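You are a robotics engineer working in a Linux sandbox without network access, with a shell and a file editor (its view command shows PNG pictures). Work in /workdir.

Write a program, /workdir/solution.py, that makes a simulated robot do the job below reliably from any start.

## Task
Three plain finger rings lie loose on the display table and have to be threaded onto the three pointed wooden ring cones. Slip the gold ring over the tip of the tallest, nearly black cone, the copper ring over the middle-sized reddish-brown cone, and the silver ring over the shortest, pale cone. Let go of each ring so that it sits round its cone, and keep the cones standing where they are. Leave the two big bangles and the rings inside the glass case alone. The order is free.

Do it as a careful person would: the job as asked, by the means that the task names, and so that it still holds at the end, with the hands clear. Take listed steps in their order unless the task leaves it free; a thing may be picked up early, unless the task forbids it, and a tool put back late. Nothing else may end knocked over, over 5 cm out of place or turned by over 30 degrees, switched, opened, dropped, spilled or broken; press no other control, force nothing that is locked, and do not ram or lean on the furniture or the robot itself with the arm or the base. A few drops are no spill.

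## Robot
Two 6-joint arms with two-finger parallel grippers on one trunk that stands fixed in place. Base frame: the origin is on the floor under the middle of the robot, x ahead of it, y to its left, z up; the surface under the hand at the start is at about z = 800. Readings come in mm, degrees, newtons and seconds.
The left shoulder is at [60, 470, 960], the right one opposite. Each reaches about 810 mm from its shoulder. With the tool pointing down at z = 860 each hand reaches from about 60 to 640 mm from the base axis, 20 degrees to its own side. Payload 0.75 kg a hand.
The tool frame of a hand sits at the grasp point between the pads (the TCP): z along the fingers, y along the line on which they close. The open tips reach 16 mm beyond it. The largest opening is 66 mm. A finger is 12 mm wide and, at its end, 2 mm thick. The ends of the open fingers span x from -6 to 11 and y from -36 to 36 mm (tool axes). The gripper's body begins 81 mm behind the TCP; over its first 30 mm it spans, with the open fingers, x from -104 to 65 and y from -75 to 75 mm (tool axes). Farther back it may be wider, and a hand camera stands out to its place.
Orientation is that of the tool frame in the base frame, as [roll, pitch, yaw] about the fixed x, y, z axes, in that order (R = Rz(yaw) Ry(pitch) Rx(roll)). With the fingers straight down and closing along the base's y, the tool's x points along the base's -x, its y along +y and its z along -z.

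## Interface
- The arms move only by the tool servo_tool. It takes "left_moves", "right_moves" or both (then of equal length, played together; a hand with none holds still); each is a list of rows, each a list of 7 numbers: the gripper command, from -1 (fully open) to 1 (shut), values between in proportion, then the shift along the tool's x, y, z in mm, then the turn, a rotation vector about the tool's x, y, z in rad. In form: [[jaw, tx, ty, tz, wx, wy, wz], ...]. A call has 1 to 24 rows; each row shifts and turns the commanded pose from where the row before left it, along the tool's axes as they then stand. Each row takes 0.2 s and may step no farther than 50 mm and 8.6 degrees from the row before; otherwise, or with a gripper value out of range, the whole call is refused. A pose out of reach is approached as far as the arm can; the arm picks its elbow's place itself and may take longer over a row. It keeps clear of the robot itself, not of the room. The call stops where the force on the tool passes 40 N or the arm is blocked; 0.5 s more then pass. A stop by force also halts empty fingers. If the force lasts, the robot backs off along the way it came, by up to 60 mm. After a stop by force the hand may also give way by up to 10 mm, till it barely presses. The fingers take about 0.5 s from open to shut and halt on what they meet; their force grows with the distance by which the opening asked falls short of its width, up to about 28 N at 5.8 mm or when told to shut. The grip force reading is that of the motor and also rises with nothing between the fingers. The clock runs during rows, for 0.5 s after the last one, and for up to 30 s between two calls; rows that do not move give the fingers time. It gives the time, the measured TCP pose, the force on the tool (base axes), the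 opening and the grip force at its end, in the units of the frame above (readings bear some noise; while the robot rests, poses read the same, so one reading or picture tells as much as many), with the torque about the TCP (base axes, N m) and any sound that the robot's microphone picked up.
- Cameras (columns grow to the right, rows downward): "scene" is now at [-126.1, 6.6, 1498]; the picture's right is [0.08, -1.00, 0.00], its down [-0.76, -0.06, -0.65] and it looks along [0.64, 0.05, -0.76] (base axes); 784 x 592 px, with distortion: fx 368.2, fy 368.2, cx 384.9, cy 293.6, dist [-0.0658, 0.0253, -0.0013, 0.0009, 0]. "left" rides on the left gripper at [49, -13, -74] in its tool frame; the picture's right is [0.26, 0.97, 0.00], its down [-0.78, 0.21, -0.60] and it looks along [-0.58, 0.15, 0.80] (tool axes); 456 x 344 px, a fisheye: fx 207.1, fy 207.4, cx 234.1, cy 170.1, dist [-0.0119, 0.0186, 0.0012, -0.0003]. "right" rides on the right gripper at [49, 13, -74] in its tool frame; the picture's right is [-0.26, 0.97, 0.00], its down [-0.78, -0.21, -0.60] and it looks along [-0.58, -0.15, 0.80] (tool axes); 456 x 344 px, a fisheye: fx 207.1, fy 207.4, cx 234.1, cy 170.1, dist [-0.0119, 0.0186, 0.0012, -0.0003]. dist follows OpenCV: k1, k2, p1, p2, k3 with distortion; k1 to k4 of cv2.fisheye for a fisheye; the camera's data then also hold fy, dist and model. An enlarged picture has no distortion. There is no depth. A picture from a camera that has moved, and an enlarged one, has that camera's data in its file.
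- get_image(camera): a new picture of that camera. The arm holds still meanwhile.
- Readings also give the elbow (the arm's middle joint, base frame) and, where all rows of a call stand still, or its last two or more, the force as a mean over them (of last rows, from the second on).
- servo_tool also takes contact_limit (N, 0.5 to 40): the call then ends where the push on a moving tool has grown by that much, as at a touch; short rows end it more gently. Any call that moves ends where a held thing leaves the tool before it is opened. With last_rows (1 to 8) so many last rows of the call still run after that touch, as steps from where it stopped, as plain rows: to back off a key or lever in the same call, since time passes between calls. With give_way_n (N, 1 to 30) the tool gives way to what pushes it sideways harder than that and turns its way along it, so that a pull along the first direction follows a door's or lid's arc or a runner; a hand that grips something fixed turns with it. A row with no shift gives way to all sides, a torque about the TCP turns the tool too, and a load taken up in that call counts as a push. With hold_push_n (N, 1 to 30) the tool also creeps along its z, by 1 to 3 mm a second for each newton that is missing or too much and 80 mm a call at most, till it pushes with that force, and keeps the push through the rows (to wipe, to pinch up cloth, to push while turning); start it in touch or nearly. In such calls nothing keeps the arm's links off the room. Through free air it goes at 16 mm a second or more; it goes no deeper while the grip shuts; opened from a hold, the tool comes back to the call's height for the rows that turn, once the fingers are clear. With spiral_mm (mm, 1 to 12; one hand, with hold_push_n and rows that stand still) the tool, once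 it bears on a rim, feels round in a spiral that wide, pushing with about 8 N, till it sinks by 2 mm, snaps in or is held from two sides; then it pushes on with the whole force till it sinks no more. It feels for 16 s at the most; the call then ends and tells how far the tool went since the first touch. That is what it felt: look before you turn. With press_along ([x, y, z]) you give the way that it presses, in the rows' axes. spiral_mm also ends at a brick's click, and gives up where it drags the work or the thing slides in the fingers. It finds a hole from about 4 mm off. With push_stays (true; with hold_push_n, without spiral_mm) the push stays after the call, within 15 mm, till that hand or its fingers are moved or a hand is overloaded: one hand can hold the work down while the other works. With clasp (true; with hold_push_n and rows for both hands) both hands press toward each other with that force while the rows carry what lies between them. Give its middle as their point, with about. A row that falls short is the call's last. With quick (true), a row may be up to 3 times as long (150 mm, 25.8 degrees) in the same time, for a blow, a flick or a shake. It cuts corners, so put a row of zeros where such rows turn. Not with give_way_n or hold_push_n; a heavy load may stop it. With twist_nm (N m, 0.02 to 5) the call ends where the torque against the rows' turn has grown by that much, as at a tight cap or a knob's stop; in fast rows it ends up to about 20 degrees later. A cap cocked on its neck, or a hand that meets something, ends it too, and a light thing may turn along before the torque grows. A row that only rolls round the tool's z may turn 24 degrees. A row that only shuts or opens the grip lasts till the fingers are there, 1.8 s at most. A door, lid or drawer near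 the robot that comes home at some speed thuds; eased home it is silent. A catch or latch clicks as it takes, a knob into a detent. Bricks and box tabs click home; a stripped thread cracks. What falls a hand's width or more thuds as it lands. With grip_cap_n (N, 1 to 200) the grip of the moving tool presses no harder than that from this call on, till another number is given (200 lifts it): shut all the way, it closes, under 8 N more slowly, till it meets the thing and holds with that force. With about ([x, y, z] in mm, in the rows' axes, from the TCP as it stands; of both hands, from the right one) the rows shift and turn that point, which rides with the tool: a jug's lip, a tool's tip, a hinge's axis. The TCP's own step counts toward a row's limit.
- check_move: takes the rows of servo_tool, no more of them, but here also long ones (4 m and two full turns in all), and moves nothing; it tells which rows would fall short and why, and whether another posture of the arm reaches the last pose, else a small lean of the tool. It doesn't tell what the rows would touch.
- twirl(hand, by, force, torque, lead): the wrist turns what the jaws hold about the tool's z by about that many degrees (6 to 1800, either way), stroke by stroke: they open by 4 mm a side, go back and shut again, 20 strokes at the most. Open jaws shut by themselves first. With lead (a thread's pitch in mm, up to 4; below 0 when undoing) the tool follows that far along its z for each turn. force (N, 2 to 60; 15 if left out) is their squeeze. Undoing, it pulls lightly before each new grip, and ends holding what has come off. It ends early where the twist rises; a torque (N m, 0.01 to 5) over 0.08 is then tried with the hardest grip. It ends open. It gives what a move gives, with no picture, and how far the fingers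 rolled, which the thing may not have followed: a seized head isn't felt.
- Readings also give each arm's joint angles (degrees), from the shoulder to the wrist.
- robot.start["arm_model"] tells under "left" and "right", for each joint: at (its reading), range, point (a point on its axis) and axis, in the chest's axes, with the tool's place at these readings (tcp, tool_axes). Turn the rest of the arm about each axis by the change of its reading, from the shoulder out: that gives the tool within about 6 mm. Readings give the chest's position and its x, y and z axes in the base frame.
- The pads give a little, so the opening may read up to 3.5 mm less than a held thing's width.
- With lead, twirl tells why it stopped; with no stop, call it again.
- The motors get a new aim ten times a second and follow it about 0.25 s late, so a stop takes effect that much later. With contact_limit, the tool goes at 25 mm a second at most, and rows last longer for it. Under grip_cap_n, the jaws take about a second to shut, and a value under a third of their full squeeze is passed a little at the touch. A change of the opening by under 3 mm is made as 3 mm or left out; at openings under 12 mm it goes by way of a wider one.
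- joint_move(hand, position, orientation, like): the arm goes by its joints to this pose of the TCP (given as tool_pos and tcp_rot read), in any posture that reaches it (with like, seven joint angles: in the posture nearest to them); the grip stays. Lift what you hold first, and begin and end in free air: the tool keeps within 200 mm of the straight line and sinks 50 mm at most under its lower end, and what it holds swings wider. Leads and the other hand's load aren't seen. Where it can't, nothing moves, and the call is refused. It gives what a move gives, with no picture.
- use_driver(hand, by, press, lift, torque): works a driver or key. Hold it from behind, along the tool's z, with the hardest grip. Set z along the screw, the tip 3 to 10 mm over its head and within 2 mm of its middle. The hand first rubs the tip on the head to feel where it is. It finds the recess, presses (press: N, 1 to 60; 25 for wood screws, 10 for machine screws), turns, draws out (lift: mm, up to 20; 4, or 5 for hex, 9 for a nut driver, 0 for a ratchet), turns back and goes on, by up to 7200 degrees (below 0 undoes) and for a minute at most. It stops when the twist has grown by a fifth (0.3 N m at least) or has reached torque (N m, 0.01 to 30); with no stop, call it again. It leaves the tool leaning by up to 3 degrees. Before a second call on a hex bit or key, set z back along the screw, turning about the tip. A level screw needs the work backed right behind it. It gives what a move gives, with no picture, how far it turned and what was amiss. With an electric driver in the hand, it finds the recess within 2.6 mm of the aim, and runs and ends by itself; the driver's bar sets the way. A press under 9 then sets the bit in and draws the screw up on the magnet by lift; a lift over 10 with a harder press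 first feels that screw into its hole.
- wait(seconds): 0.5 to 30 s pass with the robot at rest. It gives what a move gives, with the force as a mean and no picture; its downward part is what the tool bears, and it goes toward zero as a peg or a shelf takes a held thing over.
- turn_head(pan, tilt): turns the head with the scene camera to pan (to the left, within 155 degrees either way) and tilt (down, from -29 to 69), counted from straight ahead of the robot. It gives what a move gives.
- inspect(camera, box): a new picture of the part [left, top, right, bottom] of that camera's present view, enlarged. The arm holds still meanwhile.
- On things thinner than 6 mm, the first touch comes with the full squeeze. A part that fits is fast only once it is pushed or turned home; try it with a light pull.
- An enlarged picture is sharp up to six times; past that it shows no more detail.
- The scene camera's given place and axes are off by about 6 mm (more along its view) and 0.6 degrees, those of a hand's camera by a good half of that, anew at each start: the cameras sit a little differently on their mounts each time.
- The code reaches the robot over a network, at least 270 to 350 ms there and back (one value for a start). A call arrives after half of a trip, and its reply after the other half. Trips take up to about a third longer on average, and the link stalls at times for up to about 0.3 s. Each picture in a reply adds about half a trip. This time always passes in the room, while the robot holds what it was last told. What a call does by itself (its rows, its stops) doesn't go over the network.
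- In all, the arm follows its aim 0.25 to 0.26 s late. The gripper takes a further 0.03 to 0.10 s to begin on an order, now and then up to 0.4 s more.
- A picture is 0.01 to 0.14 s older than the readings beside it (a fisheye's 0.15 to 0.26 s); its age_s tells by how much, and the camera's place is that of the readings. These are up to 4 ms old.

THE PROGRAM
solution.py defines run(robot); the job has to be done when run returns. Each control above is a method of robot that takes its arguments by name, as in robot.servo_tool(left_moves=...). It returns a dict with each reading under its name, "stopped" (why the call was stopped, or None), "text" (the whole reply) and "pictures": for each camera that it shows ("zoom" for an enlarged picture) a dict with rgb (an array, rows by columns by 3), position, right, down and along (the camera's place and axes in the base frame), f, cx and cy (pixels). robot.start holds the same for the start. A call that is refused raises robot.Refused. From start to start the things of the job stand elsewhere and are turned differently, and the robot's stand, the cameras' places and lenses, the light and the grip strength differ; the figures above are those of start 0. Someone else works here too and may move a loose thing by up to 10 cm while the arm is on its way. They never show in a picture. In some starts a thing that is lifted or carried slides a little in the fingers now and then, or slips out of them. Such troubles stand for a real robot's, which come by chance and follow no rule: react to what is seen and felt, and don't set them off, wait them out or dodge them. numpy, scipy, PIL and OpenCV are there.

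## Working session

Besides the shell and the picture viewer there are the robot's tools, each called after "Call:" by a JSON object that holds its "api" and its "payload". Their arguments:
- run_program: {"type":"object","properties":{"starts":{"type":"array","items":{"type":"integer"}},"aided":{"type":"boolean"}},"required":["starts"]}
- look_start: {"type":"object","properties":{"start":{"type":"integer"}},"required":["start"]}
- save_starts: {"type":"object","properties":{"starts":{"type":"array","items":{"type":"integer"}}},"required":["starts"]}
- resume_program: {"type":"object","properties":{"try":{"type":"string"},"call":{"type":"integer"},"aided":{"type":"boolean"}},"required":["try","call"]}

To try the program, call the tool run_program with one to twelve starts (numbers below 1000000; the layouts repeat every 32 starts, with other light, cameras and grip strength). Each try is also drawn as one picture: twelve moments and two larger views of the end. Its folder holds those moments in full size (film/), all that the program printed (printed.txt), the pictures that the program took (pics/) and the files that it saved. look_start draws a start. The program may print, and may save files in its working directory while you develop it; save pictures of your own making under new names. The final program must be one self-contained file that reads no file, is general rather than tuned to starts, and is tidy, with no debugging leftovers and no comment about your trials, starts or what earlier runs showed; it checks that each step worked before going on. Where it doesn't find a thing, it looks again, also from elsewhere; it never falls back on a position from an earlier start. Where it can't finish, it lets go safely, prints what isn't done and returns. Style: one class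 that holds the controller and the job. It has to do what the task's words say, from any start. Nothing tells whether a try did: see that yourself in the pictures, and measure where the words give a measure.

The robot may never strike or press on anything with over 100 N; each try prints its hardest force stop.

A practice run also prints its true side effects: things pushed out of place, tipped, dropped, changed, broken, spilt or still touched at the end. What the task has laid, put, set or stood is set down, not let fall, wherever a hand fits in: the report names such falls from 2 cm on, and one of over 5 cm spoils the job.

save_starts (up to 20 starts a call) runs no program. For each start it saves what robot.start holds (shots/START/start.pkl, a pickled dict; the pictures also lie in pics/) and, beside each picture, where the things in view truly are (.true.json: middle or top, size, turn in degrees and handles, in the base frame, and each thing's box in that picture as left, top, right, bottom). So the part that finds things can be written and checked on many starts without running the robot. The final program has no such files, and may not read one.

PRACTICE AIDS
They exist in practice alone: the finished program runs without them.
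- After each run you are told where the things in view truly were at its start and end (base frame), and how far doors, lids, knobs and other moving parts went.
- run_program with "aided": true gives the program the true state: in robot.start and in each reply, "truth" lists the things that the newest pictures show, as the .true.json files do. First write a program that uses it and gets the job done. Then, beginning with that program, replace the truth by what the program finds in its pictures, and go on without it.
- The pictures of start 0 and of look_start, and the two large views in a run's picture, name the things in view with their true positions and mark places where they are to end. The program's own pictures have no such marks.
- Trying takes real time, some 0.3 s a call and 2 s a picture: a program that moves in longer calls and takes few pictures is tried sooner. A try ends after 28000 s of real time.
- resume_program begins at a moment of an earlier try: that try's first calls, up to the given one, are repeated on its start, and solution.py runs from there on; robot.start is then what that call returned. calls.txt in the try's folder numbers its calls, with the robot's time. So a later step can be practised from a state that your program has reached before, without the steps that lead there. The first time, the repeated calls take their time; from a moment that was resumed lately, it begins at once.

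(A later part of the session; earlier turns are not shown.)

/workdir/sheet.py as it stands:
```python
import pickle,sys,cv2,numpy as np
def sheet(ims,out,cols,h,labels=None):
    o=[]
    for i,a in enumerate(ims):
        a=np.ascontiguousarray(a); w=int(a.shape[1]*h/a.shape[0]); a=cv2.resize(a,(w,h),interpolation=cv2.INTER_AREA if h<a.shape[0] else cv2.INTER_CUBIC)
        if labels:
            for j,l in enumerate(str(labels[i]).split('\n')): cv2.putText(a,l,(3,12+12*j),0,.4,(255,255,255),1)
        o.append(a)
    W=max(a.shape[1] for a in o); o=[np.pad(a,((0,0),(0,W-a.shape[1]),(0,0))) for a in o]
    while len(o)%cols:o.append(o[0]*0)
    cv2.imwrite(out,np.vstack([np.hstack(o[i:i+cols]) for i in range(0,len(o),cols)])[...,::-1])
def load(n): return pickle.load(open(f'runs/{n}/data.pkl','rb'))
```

Call:
{"api": "run_program", "payload": {"starts": [118,119,120,121,122,123,124,125,126,127,128,129], "aided": false}}

```text
start 118: the program ran to its end; ended at 334 s after 149 calls; force stops 0; side effects: none; picture: runs/034_start118/film.png
truly, at the start (base frame, mm): plain ring middle [468.0, 159.0, 802.0], turned -11.0 degrees; ring cone middle [486.0, 253.0, 842.0], turned -162.0 degrees; plain ring middle [504.0, 72.0, 802.0], turned 164.0 degrees; ring cone middle [359.0, 103.0, 835.0], turned -39.0 degrees; plain ring middle [329.0, -67.0, 802.0], turned 151.0 degrees; ring cone middle [459.0, -54.0, 825.0], turned -39.0 degrees; silver bangle middle [602.0, 300.0, 806.0], turned -90.0 degrees; copper bangle middle [602.0, 200.0, 806.0], turned -90.0 degrees; ring box lid middle [607.0, 420.0, 829.0], turned -96.0 degrees; ring box middle [607.0, 420.0, 816.0], turned -96.0 degrees; ring box lid middle [607.0, 510.0, 829.0],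 turned -82.0 degrees; ring box middle [607.0, 510.0, 816.0], turned -82.0 degrees; jewellery tray middle [572.0, -110.0, 808.0], turned -90.0 degrees
truly, at the end (base frame, mm): plain ring middle [486.0, 253.0, 887.0], turned 12.0 degrees; ring cone middle [486.0, 253.0, 842.0], turned -162.0 degrees; plain ring middle [359.0, 102.0, 872.0], turned 163.0 degrees; ring cone middle [359.0, 103.0, 835.0], turned -39.0 degrees; plain ring middle [459.0, -55.0, 852.0], turned -169.0 degrees; ring cone middle [459.0, -54.0, 825.0], turned -39.0 degrees; earring card middle [570.0, -480.0, 803.0], turned -96.0 degrees; sponge middle [570.0, -350.0, 816.0]; ring box lid middle [607.0, 510.0, 829.0], turned -82.0 degrees; ring box lid middle [607.0, 420.0, 829.0], turned -96.0 degrees; card wallet middle [570.0, -610.0, 804.0], turned -83.0 degrees; ring box middle [607.0, 510.0, 816.0], turned -82.0 degrees; ring box middle [607.0, 420.0, 816.0], turned -96.0 degrees; silver bangle middle [602.0, 300.0, 806.0], turned -90.0 degrees
Trouble: the ring is not where it was seen.
Done: the silver ring is on its cone.
Done: the copper ring is on its cone.
Done: the gold ring is on its cone.

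start 119: the program ran to its end; ended at 261 s after 121 calls; force stops 0; side effects: none; picture: runs/034_start119/film.png
truly, at the start (base frame, mm): plain ring middle [246.0, 42.0, 802.0], turned 81.0 degrees; ring cone middle [384.0, 144.0, 842.0], turned -15.0 degrees; plain ring middle [312.0, -175.0, 802.0], turned 152.0 degrees; ring cone middle [431.0, -36.0, 835.0], turned 98.0 degrees; plain ring middle [277.0, -394.0, 802.0], turned -33.0 degrees; ring cone middle [419.0, -274.0, 825.0], turned -56.0 degrees; copper bangle middle [520.0, 48.0, 806.0], turned -90.0 degrees; jewellery tray middle [522.0, -110.0, 808.0], turned -90.0 degrees; silver bangle middle [520.0, 148.0, 806.0], turned -90.0 degrees; ring box lid middle [525.0, 268.0, 829.0], turned -96.0 degrees; ring box middle [525.0, 268.0, 816.0], turned -96.0 degrees; sponge middle [520.0, -350.0, 816.0]; round palm bag middle [714.0, 81.0, 819.0], turned -90.0 degrees; basket lid middle [750.0, -120.0, 863.0], turned -90.0 degrees; earring card middle [520.0, -480.0, 803.0], turned -96.0 degrees; small basket middle [749.0, -127.0, 828.0], turned -90.0 degrees
truly, at the end (base frame, mm): plain ring middle [384.0, 143.0, 887.0], turned 99.0 degrees; ring cone middle [384.0, 144.0, 842.0], turned -15.0 degrees; plain ring middle [432.0, -37.0, 872.0], turned 154.0 degrees; ring cone middle [431.0, -36.0, 835.0], turned 98.0 degrees; plain ring middle [419.0, -274.0, 852.0], turned -24.0 degrees; ring cone middle [419.0, -274.0, 825.0], turned -56.0 degrees; ring box lid middle [525.0, 358.0, 829.0], turned -82.0 degrees; earring card middle [520.0, -480.0, 803.0], turned -96.0 degrees; sponge middle [520.0, -350.0, 816.0]; ring box middle [525.0, 358.0, 816.0], turned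 -82.0 degrees; card wallet middle [520.0, -610.0, 804.0], turned -83.0 degrees; ring box lid middle [525.0, 268.0, 829.0], turned -96.0 degrees; ring box middle [525.0, 268.0, 816.0], turned -96.0 degrees
truly, parts that move: long glass case lid turns from 0 (shut) to 105 (open) degrees: -0 at the start, -0 to -0 on the way, -0 at the end
Done: the silver ring is on its cone.
Done: the copper ring is on its cone.
Done: the gold ring is on its cone.

start 120: the program ran to its end; ended at 328 s after 154 calls; force stops 0; side effects: none; picture: runs/034_start120/film.png
truly, at the start (base frame, mm): plain ring middle [361.0, 112.0, 802.0], turned -144.0 degrees; ring cone middle [415.0, 226.0, 842.0], turned 92.0 degrees; plain ring middle [373.0, 22.0, 802.0], turned -152.0 degrees; ring cone middle [481.0, 60.0, 835.0], turned 1.0 degrees; plain ring middle [409.0, -123.0, 802.0], turned 104.0 degrees; ring cone middle [344.0, -131.0, 825.0], turned 31.0 degrees; jewellery tray middle [572.0, -160.0, 808.0], turned -90.0 degrees; copper bangle middle [570.0, 117.0, 806.0], turned -90.0 degrees; silver bangle middle [570.0, 217.0, 806.0], turned -90.0 degrees; sponge middle [570.0, -400.0, 816.0]; ring box lid middle [575.0, 337.0, 829.0], turned -96.0 degrees
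truly, at the end (base frame, mm): plain ring middle [415.0, 226.0, 887.0], turned -149.0 degrees; ring cone middle [415.0, 226.0, 842.0], turned 92.0 degrees; plain ring middle [481.0, 59.0, 872.0], turned -140.0 degrees; ring cone middle [481.0, 60.0, 835.0], turned 1.0 degrees; plain ring middle [344.0, -131.0, 852.0], turned 118.0 degrees; ring cone middle [344.0, -131.0, 825.0], turned 31.0 degrees; ring box lid middle [575.0, 427.0, 829.0], turned -82.0 degrees; sponge middle [570.0, -400.0, 816.0]; ring box middle [575.0, 427.0, 816.0], turned -82.0 degrees; earring card middle [570.0, -530.0, 803.0], turned -96.0 degrees; ring box lid middle [575.0, 337.0, 829.0], turned -96.0 degrees; ring box middle [575.0, 337.0, 816.0], turned -96.0 degrees; card wallet middle [570.0, -660.0, 804.0], turned -83.0 degrees; silver bangle middle [570.0, 217.0, 806.0], turned -90.0 degrees
Trouble: the ring is not where it was seen.
Done: the silver ring is on its cone.
Done: the copper ring is on its cone.
Done: the gold ring is on its cone.

start 121: the program ran to its end; ended at 313 s after 146 calls; force stops 0; side effects: none; picture: runs/034_start121/film.png
truly, at the start (base frame, mm): plain ring middle [342.0, 141.0, 802.0], turned 145.0 degrees; ring cone middle [380.0, 82.0, 842.0], turned 74.0 degrees; plain ring middle [259.0, -167.0, 802.0], turned -141.0 degrees; ring cone middle [280.0, -10.0, 835.0], turned 152.0 degrees; plain ring middle [323.0, -344.0, 802.0], turned -175.0 degrees; ring cone middle [386.0, -167.0, 825.0], turned -46.0 degrees; jewellery tray middle [522.0, -210.0, 808.0], turned -90.0 degrees; copper bangle middle [564.0, 100.0, 806.0], turned -90.0 degrees; silver bangle middle [564.0, 200.0, 806.0], turned -90.0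 degrees; sponge middle [520.0, -450.0, 816.0]
truly, at the end (base frame, mm): plain ring middle [381.0, 82.0, 887.0], turned 141.0 degrees; ring cone middle [380.0, 82.0, 842.0], turned 73.0 degrees; plain ring middle [280.0, -11.0, 872.0], turned -130.0 degrees; ring cone middle [280.0, -10.0, 835.0], turned 152.0 degrees; plain ring middle [387.0, -168.0, 852.0], turned -159.0 degrees; ring cone middle [386.0, -167.0, 825.0], turned -46.0 degrees; sponge middle [520.0, -450.0, 816.0]; ring box lid middle [569.0, 410.0, 829.0], turned -82.0 degrees; earring card middle [520.0, -580.0, 803.0], turned -96.0 degrees; ring box middle [569.0, 410.0, 816.0], turned -82.0 degrees; ring box lid middle [569.0, 320.0, 829.0], turned -96.0 degrees; ring box middle [569.0, 320.0, 816.0], turned -96.0 degrees; card wallet middle [520.0, -710.0, 804.0], turned -83.0 degrees; jewellery tray middle [522.0, -210.0, 808.0], turned -90.0 degrees; silver bangle middle [564.0, 200.0, 806.0], turned -90.0 degrees
Trouble: the ring is not where it was seen.
Done: the silver ring is on its cone.
Done: the copper ring is on its cone.
Done: the gold ring is on its cone.

start 122: the program ran to its end; ended at 253 s after 119 calls; force stops 0; side effects: none; picture: runs/034_start122/film.png
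truly, at the start (base frame, mm): plain ring middle [272.0, 46.0, 802.0], turned -59.0 degrees; ring cone middle [401.0, 135.0, 842.0], turned -178.0 degrees; plain ring middle [262.0, -101.0, 802.0], turned -31.0 degrees; ring cone middle [380.0, -57.0, 835.0], turned 84.0 degrees; plain ring middle [371.0, -260.0, 802.0], turned -3.0 degrees; ring cone middle [427.0, -236.0, 825.0], turned -30.0 degrees; jewellery tray middle [522.0, -160.0, 808.0], turned -90.0 degrees; copper bangle middle [520.0, 96.0, 806.0], turned -90.0 degrees; silver bangle middle [520.0, 196.0, 806.0], turned -90.0 degrees; sponge middle [520.0, -400.0, 816.0]; ring box lid middle [525.0, 316.0, 829.0], turned -96.0 degrees; ring box middle [525.0, 316.0, 816.0], turned -96.0 degrees
truly, at the end (base frame, mm): plain ring middle [400.0, 134.0, 887.0], turned -41.0 degrees; ring cone middle [401.0, 135.0, 842.0], turned -178.0 degrees; plain ring middle [380.0, -56.0, 872.0], turned -44.0 degrees; ring cone middle [380.0, -57.0, 835.0], turned 84.0 degrees; plain ring middle [426.0, -237.0, 852.0], turned 1.0 degrees; ring cone middle [427.0, -236.0, 825.0], turned -30.0 degrees; ring box lid middle [525.0, 406.0, 829.0], turned -82.0 degrees; sponge middle [520.0, -400.0, 816.0]; ring box middle [525.0, 406.0, 816.0], turned -82.0 degrees; earring card middle [520.0, -530.0, 803.0], turned -96.0 degrees; ring box lid middle [525.0, 316.0, 829.0], turned -96.0 degrees; ring box middle [525.0, 316.0, 816.0], turned -96.0 degrees; card wallet middle [520.0, -660.0, 804.0], turned -83.0 degrees; silver bangle middle [520.0, 196.0, 806.0], turned -90.0 degrees
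Done: the silver ring is on its cone.
Done: the copper ring is on its cone.
Done: the gold ring is on its cone.

start 123: the program ran to its end; ended at 298 s after 133 calls; force stops 0; side effects: none; picture: runs/034_start123/film.png
truly, at the start (base frame, mm): plain ring middle [366.0, 0.0, 802.0], turned -175.0 degrees; ring cone middle [307.0, 128.0, 842.0], turned -165.0 degrees; plain ring middle [313.0, -113.0, 802.0], turned -149.0 degrees; ring cone middle [355.0, 70.0, 835.0], turned 169.0 degrees; plain ring middle [433.0, -246.0, 802.0], turned 54.0 degrees; ring cone middle [269.0, -292.0, 825.0], turned -105.0 degrees; copper bangle middle [520.0, 73.0, 806.0], turned -90.0 degrees; sponge middle [520.0, -400.0, 816.0]; jewellery tray middle [522.0, -160.0, 808.0], turned -90.0 degrees; silver bangle middle [520.0, 173.0, 806.0], turned -90.0 degrees; ring box lid middle [525.0, 293.0, 829.0], turned -96.0 degrees; ring box middle [525.0, 293.0, 816.0], turned -96.0 degrees; earring card middle [520.0, -530.0, 803.0], turned -96.0 degrees; round palm bag middle [714.0, 31.0, 819.0], turned -90.0 degrees; basket lid middle [750.0, -170.0, 863.0], turned -90.0 degrees; bead brooch middle [710.0, -427.0, 813.0], turned -90.0 degrees
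truly, at the end (base frame, mm): plain ring middle [307.0, 128.0, 887.0], turned -163.0 degrees; ring cone middle [307.0, 128.0, 842.0], turned -165.0 degrees; plain ring middle [355.0, 69.0, 872.0], turned -135.0 degrees; ring cone middle [355.0, 70.0, 835.0], turned 169.0 degrees; plain ring middle [270.0, -292.0, 852.0], turned 66.0 degrees; ring cone middle [269.0, -292.0, 825.0], turned -105.0 degrees; ring box lid middle [525.0, 383.0, 829.0], turned -82.0 degrees; sponge middle [520.0, -400.0, 816.0]; earring card middle [520.0, -530.0, 803.0], turned -96.0 degrees; ring box middle [525.0, 383.0, 816.0], turned -82.0 degrees; ring box lid middle [525.0, 293.0, 829.0], turned -96.0 degrees; ring box middle [525.0, 293.0, 816.0], turned -96.0 degrees; card wallet middle [520.0, -660.0, 804.0], turned -83.0 degrees; silver bangle middle [520.0, 173.0, 806.0], turned -90.0 degrees
Done: the silver ring is on its cone.
Done: the copper ring is on its cone.
Done: the gold ring is on its cone.

start 124: the program ran to its end; ended at 422 s after 186 calls; force stops 0; side effects: none; picture: runs/034_start124/film.png
truly, at the start (base frame, mm): plain ring middle [392.0, 21.0, 802.0], turned 9.0 degrees; ring cone middle [286.0, 157.0, 842.0], turned 72.0 degrees; plain ring middle [373.0, -47.0, 802.0], turned 57.0 degrees; ring cone middle [357.0, 82.0, 835.0], turned 164.0 degrees; plain ring middle [272.0, -222.0, 802.0], turned -130.0 degrees; ring cone middle [244.0, -136.0, 825.0], turned 76.0 degrees; sponge middle [520.0, -350.0, 816.0]; jewellery tray middle [522.0, -110.0, 808.0], turned -90.0 degrees; copper bangle middle [520.0, 87.0, 806.0], turned -90.0 degrees; earring card middle [520.0, -480.0, 803.0], turned -96.0 degrees;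 silver bangle middle [520.0, 187.0, 806.0], turned -90.0 degrees; ring box lid middle [525.0, 307.0, 829.0], turned -96.0 degrees; ring box middle [525.0, 307.0, 816.0], turned -96.0 degrees; basket lid middle [750.0, -120.0, 863.0], turned -90.0 degrees
truly, at the end (base frame, mm): plain ring middle [286.0, 157.0, 887.0], turned -7.0 degrees; ring cone middle [286.0, 157.0, 842.0], turned 72.0 degrees; plain ring middle [357.0, 81.0, 872.0], turned 63.0 degrees; ring cone middle [357.0, 82.0, 835.0], turned 164.0 degrees; plain ring middle [244.0, -135.0, 852.0], turned -114.0 degrees; ring cone middle [244.0, -136.0, 825.0], turned 76.0 degrees; ring box lid middle [525.0, 397.0, 829.0], turned -82.0 degrees; earring card middle [520.0, -480.0, 803.0], turned -96.0 degrees; ring box middle [525.0, 397.0, 816.0], turned -82.0 degrees; sponge middle [520.0, -350.0, 816.0]; ring box lid middle [525.0, 307.0, 829.0], turned -96.0 degrees; card wallet middle [520.0, -610.0, 804.0], turned -83.0 degrees; ring box middle [525.0, 307.0, 816.0], turned -96.0 degrees; silver bangle middle [520.0, 187.0, 806.0], turned -90.0 degrees
Trouble: the ring is not where it was seen.
Done: the silver ring is on its cone.
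Done: the copper ring is on its cone.
Done: the gold ring is on its cone.

start 125: the program ran to its end; ended at 323 s after 150 calls; force stops 0; side effects: none; picture: runs/034_start125/film.png
truly, at the start (base frame, mm): plain ring middle [282.0, 124.0, 802.0], turned -100.0 degrees; ring cone middle [391.0, 225.0, 842.0], turned -71.0 degrees; plain ring middle [323.0, -85.0, 802.0], turned -136.0 degrees; ring cone middle [271.0, -36.0, 835.0], turned 117.0 degrees; plain ring middle [367.0, -215.0, 802.0], turned -172.0 degrees; ring cone middle [389.0, -59.0, 825.0], turned 46.0 degrees; copper bangle middle [520.0, 116.0, 806.0], turned -90.0 degrees; silver bangle middle [520.0, 216.0, 806.0], turned -90.0 degrees; jewellery tray middle [522.0, -110.0, 808.0], turned -90.0 degrees; ring box lid middle [525.0, 336.0, 829.0], turned -96.0 degrees; sponge middle [520.0, -350.0, 816.0]; ring box middle [525.0, 336.0, 816.0], turned -96.0 degrees; ring box lid middle [525.0, 426.0, 829.0], turned -82.0 degrees; ring box middle [525.0, 426.0, 816.0], turned -82.0 degrees; round palm bag middle [714.0, 81.0, 819.0], turned -90.0 degrees
truly, at the end (base frame, mm): plain ring middle [392.0, 225.0, 887.0], turned -70.0 degrees; ring cone middle [391.0, 225.0, 842.0], turned -71.0 degrees; plain ring middle [270.0, -37.0, 872.0], turned 138.0 degrees; ring cone middle [271.0, -36.0, 835.0], turned 118.0 degrees; plain ring middle [388.0, -59.0, 852.0], turned -161.0 degrees; ring cone middle [389.0, -59.0, 825.0], turned 46.0 degrees; ring box lid middle [525.0, 426.0, 829.0], turned -82.0 degrees; earring card middle [520.0, -480.0, 803.0], turned -96.0 degrees; ring box middle [525.0, 426.0, 816.0], turned -82.0 degrees; sponge middle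 [520.0, -350.0, 816.0]; ring box lid middle [525.0, 336.0, 829.0], turned -96.0 degrees; card wallet middle [520.0, -610.0, 804.0], turned -83.0 degrees; ring box middle [525.0, 336.0, 816.0], turned -96.0 degrees; silver bangle middle [520.0, 216.0, 806.0], turned -90.0 degrees
Done: the silver ring is on its cone.
Done: the copper ring is on its cone.
Done: the gold ring is on its cone.

start 126: the program ran to its end; ended at 356 s after 153 calls; force stops 0; side effects: none; picture: runs/034_start126/film.png
truly, at the start (base frame, mm): plain ring middle [426.0, -26.0, 802.0], turned 153.0 degrees; ring cone middle [348.0, 35.0, 842.0], turned 177.0 degrees; plain ring middle [356.0, -100.0, 802.0], turned 44.0 degrees; ring cone middle [291.0, -61.0, 835.0], turned -156.0 degrees; plain ring middle [402.0, -273.0, 802.0], turned 161.0 degrees; ring cone middle [342.0, -179.0, 825.0], turned 116.0 degrees; copper bangle middle [520.0, 18.0, 806.0], turned -90.0 degrees; jewellery tray middle [522.0, -210.0, 808.0], turned -90.0 degrees; silver bangle middle [520.0, 118.0, 806.0], turned -90.0 degrees; sponge middle [520.0, -450.0, 816.0]; ring box lid middle [525.0, 238.0, 829.0], turned -96.0 degrees; ring box middle [525.0, 238.0, 816.0], turned -96.0 degrees; ring box lid middle [525.0, 328.0, 829.0], turned -82.0 degrees
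truly, at the end (base frame, mm): plain ring middle [349.0, 34.0, 887.0], turned 169.0 degrees; ring cone middle [348.0, 35.0, 842.0], turned 177.0 degrees; plain ring middle [291.0, -61.0, 872.0], turned -9.0 degrees; ring cone middle [291.0, -61.0, 835.0], turned -156.0 degrees; plain ring middle [342.0, -179.0, 852.0], turned -180.0 degrees; ring cone middle [342.0, -179.0, 825.0], turned 116.0 degrees; sponge middle [520.0, -450.0, 816.0]; ring box lid middle [525.0, 328.0, 829.0], turned -82.0 degrees; earring card middle [520.0, -580.0, 803.0], turned -96.0 degrees; ring box middle [525.0, 328.0, 816.0], turned -82.0 degrees; ring box lid middle [525.0, 238.0, 829.0], turned -96.0 degrees; ring box middle [525.0, 238.0, 816.0], turned -96.0 degrees; card wallet middle [520.0, -710.0, 804.0], turned -83.0 degrees; jewellery tray middle [522.0, -210.0, 808.0], turned -90.0 degrees
Trouble: the ring is not where it was seen.
Done: the silver ring is on its cone.
Done: the copper ring is on its cone.
Done: the gold ring is on its cone.

start 127: the program ran to its end; ended at 295 s after 130 calls; force stops 0; side effects: none; picture: runs/034_start127/film.png
truly, at the start (base frame, mm): plain ring middle [352.0, 157.0, 802.0], turned -13.0 degrees; ring cone middle [322.0, 288.0, 842.0], turned -177.0 degrees; plain ring middle [246.0, -176.0, 802.0], turned 119.0 degrees; ring cone middle [343.0, 70.0, 835.0], turned -76.0 degrees; plain ring middle [284.0, -325.0, 802.0], turned -165.0 degrees; ring cone middle [414.0, -137.0, 825.0], turned -127.0 degrees; copper bangle middle [457.0, 100.0, 806.0], turned -90.0 degrees; silver bangle middle [457.0, 200.0, 806.0], turned -90.0 degrees; ring box lid middle [462.0, 320.0, 829.0], turned -96.0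 degrees; jewellery tray middle [522.0, -210.0, 808.0], turned -90.0 degrees; ring box middle [462.0, 320.0, 816.0], turned -96.0 degrees; ring box lid middle [462.0, 410.0, 829.0], turned -82.0 degrees; ring box middle [462.0, 410.0, 816.0], turned -82.0 degrees
truly, at the end (base frame, mm): plain ring middle [322.0, 289.0, 887.0], turned 7.0 degrees; ring cone middle [322.0, 288.0, 842.0], turned -177.0 degrees; plain ring middle [343.0, 70.0, 872.0], turned -175.0 degrees; ring cone middle [343.0, 70.0, 835.0], turned -76.0 degrees; plain ring middle [413.0, -137.0, 852.0], turned -153.0 degrees; ring cone middle [414.0, -137.0, 825.0], turned -127.0 degrees; ring box lid middle [462.0, 410.0, 829.0], turned -82.0 degrees; ring box middle [462.0, 410.0, 816.0], turned -82.0 degrees; ring box lid middle [462.0, 320.0, 829.0], turned -96.0 degrees; sponge middle [520.0, -450.0, 816.0]; ring box middle [462.0, 320.0, 816.0], turned -96.0 degrees; earring card middle [520.0, -580.0, 803.0], turned -96.0 degrees; silver bangle middle [457.0, 200.0, 806.0], turned -90.0 degrees; card wallet middle [520.0, -710.0, 804.0], turned -83.0 degrees; jewellery tray middle [522.0, -210.0, 808.0], turned -90.0 degrees
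Done: the silver ring is on its cone.
Done: the copper ring is on its cone.
Done: the gold ring is on its cone.

start 128: the program ran to its end; ended at 322 s after 141 calls; force stops 0; side effects: none; picture: runs/034_start128/film.png
truly, at the start (base frame, mm): plain ring middle [277.0, 258.0, 802.0], turned 36.0 degrees; ring cone middle [253.0, 373.0, 842.0], turned 169.0 degrees; plain ring middle [374.0, 73.0, 802.0], turned -41.0 degrees; ring cone middle [395.0, 165.0, 835.0], turned 64.0 degrees; plain ring middle [354.0, -44.0, 802.0], turned 49.0 degrees; ring cone middle [448.0, 36.0, 825.0], turned 47.0 degrees; jewellery tray middle [522.0, -160.0, 808.0], turned -90.0 degrees; ring box lid middle [525.0, 490.0, 829.0], turned -96.0 degrees; ring box middle [525.0, 490.0, 816.0], turned -96.0 degrees; ring box lid middle [525.0, 580.0, 829.0], turned -82.0 degrees; silver bangle middle [520.0, 370.0, 806.0], turned -90.0 degrees; ring box middle [525.0, 580.0, 816.0], turned -82.0 degrees; copper bangle middle [520.0, 270.0, 806.0], turned -90.0 degrees; round palm bag middle [714.0, 31.0, 819.0], turned -90.0 degrees; basket lid middle [750.0, -170.0, 863.0], turned -90.0 degrees
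truly, at the end (base frame, mm): plain ring middle [253.0, 372.0, 887.0], turned 54.0 degrees; ring cone middle [253.0, 373.0, 842.0], turned 169.0 degrees; plain ring middle [396.0, 165.0, 872.0], turned -31.0 degrees; ring cone middle [395.0, 165.0, 835.0], turned 64.0 degrees; plain ring middle [448.0, 36.0, 852.0], turned 63.0 degrees; ring cone middle [448.0, 36.0, 825.0], turned 47.0 degrees; ring box lid middle [525.0, 490.0, 829.0], turned -96.0 degrees; sponge middle [520.0, -400.0, 816.0]; earring card middle [520.0, -530.0, 803.0], turned -96.0 degrees; ring box middle [525.0, 490.0, 816.0], turned -96.0 degrees; ring box lid middle [525.0, 580.0, 829.0], turned -82.0 degrees; silver bangle middle [520.0, 370.0, 806.0], turned -90.0 degrees; ring box middle [525.0, 580.0, 816.0], turned -82.0 degrees; card wallet middle [520.0, -660.0, 804.0], turned -83.0 degrees; copper bangle middle [520.0, 270.0, 806.0], turned -90.0 degrees
Trouble: the ring is not where it was seen.
Done: the silver ring is on its cone.
Done: the copper ring is on its cone.
Done: the gold ring is on its cone.

start 129: the program ran to its end; ended at 321 s after 148 calls; force stops 0; side effects: none; picture: runs/034_start129/film.png
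truly, at the start (base frame, mm): plain ring middle [392.0, 51.0, 802.0], turned 147.0 degrees; ring cone middle [434.0, 241.0, 842.0], turned 177.0 degrees; plain ring middle [265.0, 6.0, 802.0], turned -33.0 degrees; ring cone middle [477.0, -19.0, 835.0], turned 88.0 degrees; plain ring middle [253.0, -114.0, 802.0], turned -100.0 degrees; ring cone middle [281.0, -232.0, 825.0], turned 137.0 degrees; jewellery tray middle [522.0, -160.0, 808.0], turned -90.0 degrees; copper bangle middle [520.0, 78.0, 806.0], turned -90.0 degrees; sponge middle [520.0, -400.0, 816.0]; silver bangle middle [520.0, 178.0, 806.0], turned -90.0 degrees; ring box lid middle [525.0, 298.0, 829.0], turned -96.0 degrees; ring box middle [525.0, 298.0, 816.0], turned -96.0 degrees; basket lid middle [750.0, -170.0, 863.0], turned -90.0 degrees
truly, at the end (base frame, mm): plain ring middle [434.0, 240.0, 887.0], turned 178.0 degrees; ring cone middle [434.0, 241.0, 842.0], turned 177.0 degrees; plain ring middle [477.0, -19.0, 872.0], turned -61.0 degrees; ring cone middle [477.0, -19.0, 835.0], turned 88.0 degrees; plain ring middle [281.0, -232.0, 852.0], turned -102.0 degrees; ring cone middle [281.0, -232.0, 825.0], turned 137.0 degrees; ring box lid middle [525.0, 388.0, 829.0], turned -82.0 degrees; sponge middle [520.0, -400.0, 816.0]; earring card middle [520.0, -530.0, 803.0], turned -96.0 degrees; ring box middle [525.0, 388.0, 816.0], turned -82.0 degrees; ring box lid middle [525.0, 298.0, 829.0], turned -96.0 degrees; ring box middle [525.0, 298.0, 816.0], turned -96.0 degrees; card wallet middle [520.0, -660.0, 804.0], turned -83.0 degrees; silver bangle middle [520.0, 178.0, 806.0], turned -90.0 degrees; jewellery tray middle [522.0, -160.0, 808.0], turned -90.0 degrees
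Trouble: the ring is not where it was seen.
Done: the silver ring is on its cone.
Done: the copper ring is on its cone.
Done: the gold ring is on its cone.
```

View /workdir/runs/034_start124/film.png

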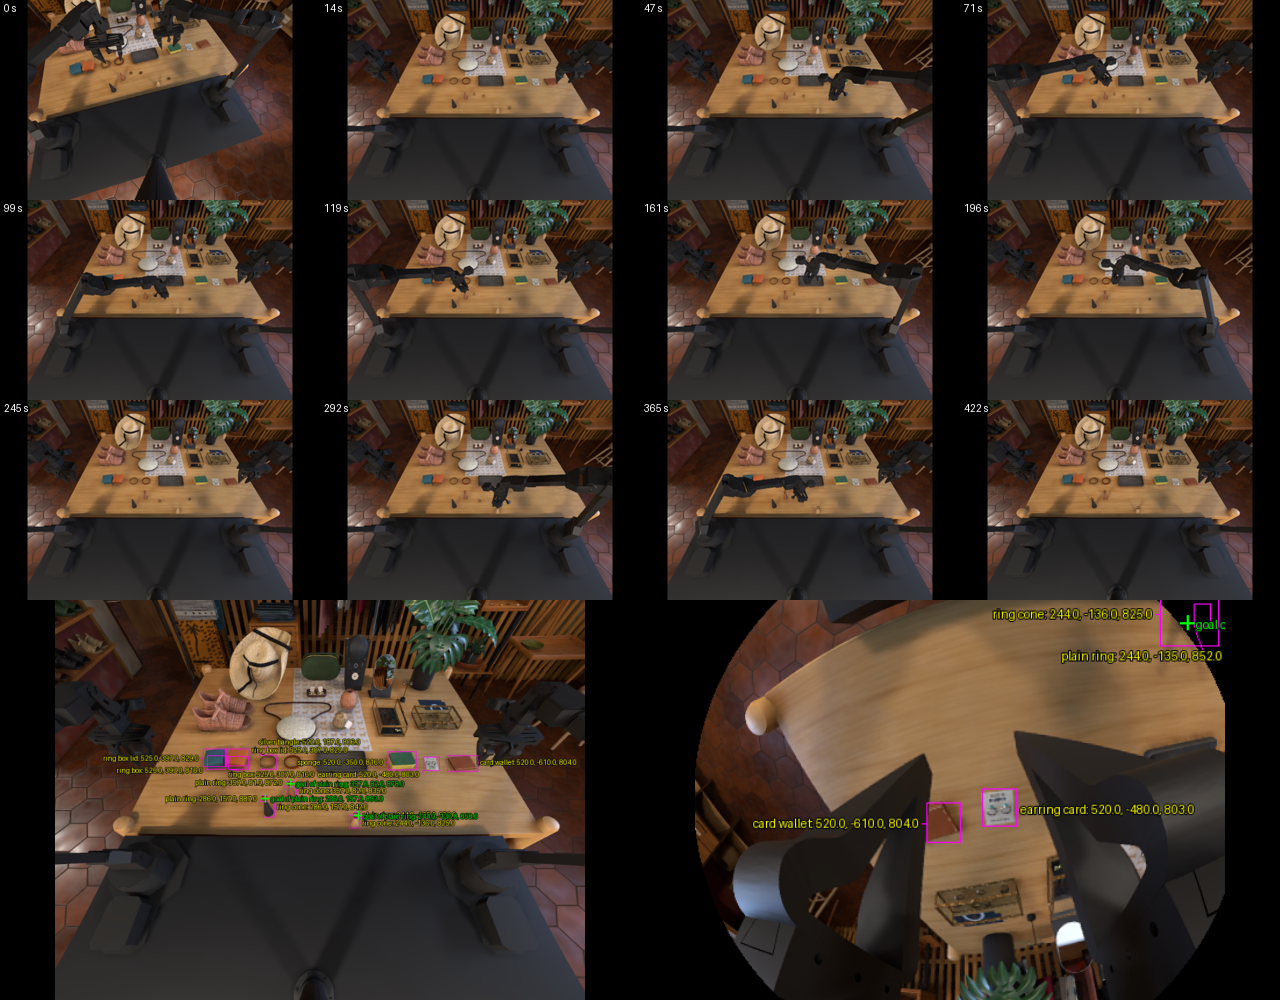

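```bash
cd /workdir && ls runs/034_start124 runs/034_start124/film; ls runs/034_start124/pics | tail -12; tail -12 runs/034_start124/calls.txt | cut -c1-200; cat pv.py
```

```text
runs/034_start124:
calls.txt
film
film.png
pics
printed.txt
solution.py

runs/034_start124/film:
00_0s.png
01_14s.png
02_47s.png
03_71s.png
04_99s.png
05_119s.png
06_161s.png
07_196s.png
08_245s.png
09_292s.png
10_365s.png
11_422s.png
217_zoom.json
217_zoom.png
218_zoom.json
218_zoom.png
219_zoom.json
219_zoom.png
220_zoom.json
220_zoom.png
221_zoom.json
221_zoom.png
222_zoom.json
222_zoom.png
175 401.2 s inspect
176 403.7 s servo_tool
177 406.6 s servo_tool
178 412.3 s servo_tool
179 412.7 s inspect
180 413.3 s inspect
181 413.9 s inspect
182 414.6 s inspect
183 415.2 s inspect
184 419.9 s inspect
185 420.7 s inspect
186 421.5 s inspect
import sys,cv2,glob
from sheet import sheet
# usage: pv.py run out cols h callnumbers...
def zooms(run):
    calls=[int(l.split()[0]) for l in open(f'runs/{run}/calls.txt') if 'inspect' in l]
    return dict(zip(calls,sorted(glob.glob(f'runs/{run}/pics/*_zoom.png'))))
if __name__=='__main__':
    Z=zooms(sys.argv[1])
    ims=[cv2.imread(Z[int(a)])[...,::-1] for a in sys.argv[5:]]
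    sheet(ims,'v/'+sys.argv[2],int(sys.argv[3]),int(sys.argv[4]),sys.argv[5:])
```

```bash
cd /workdir && python3 -c "
import cv2
im=cv2.imread('runs/034_start124/film.png')[730:840,160:500]
cv2.imwrite('v/end124.png',cv2.resize(im,None,fx=4,fy=4,interpolation=cv2.INTER_CUBIC))
" && python3 pv.py 034_start124 end124z.png 3 330 184 185 186
```

```text
(no output)
```

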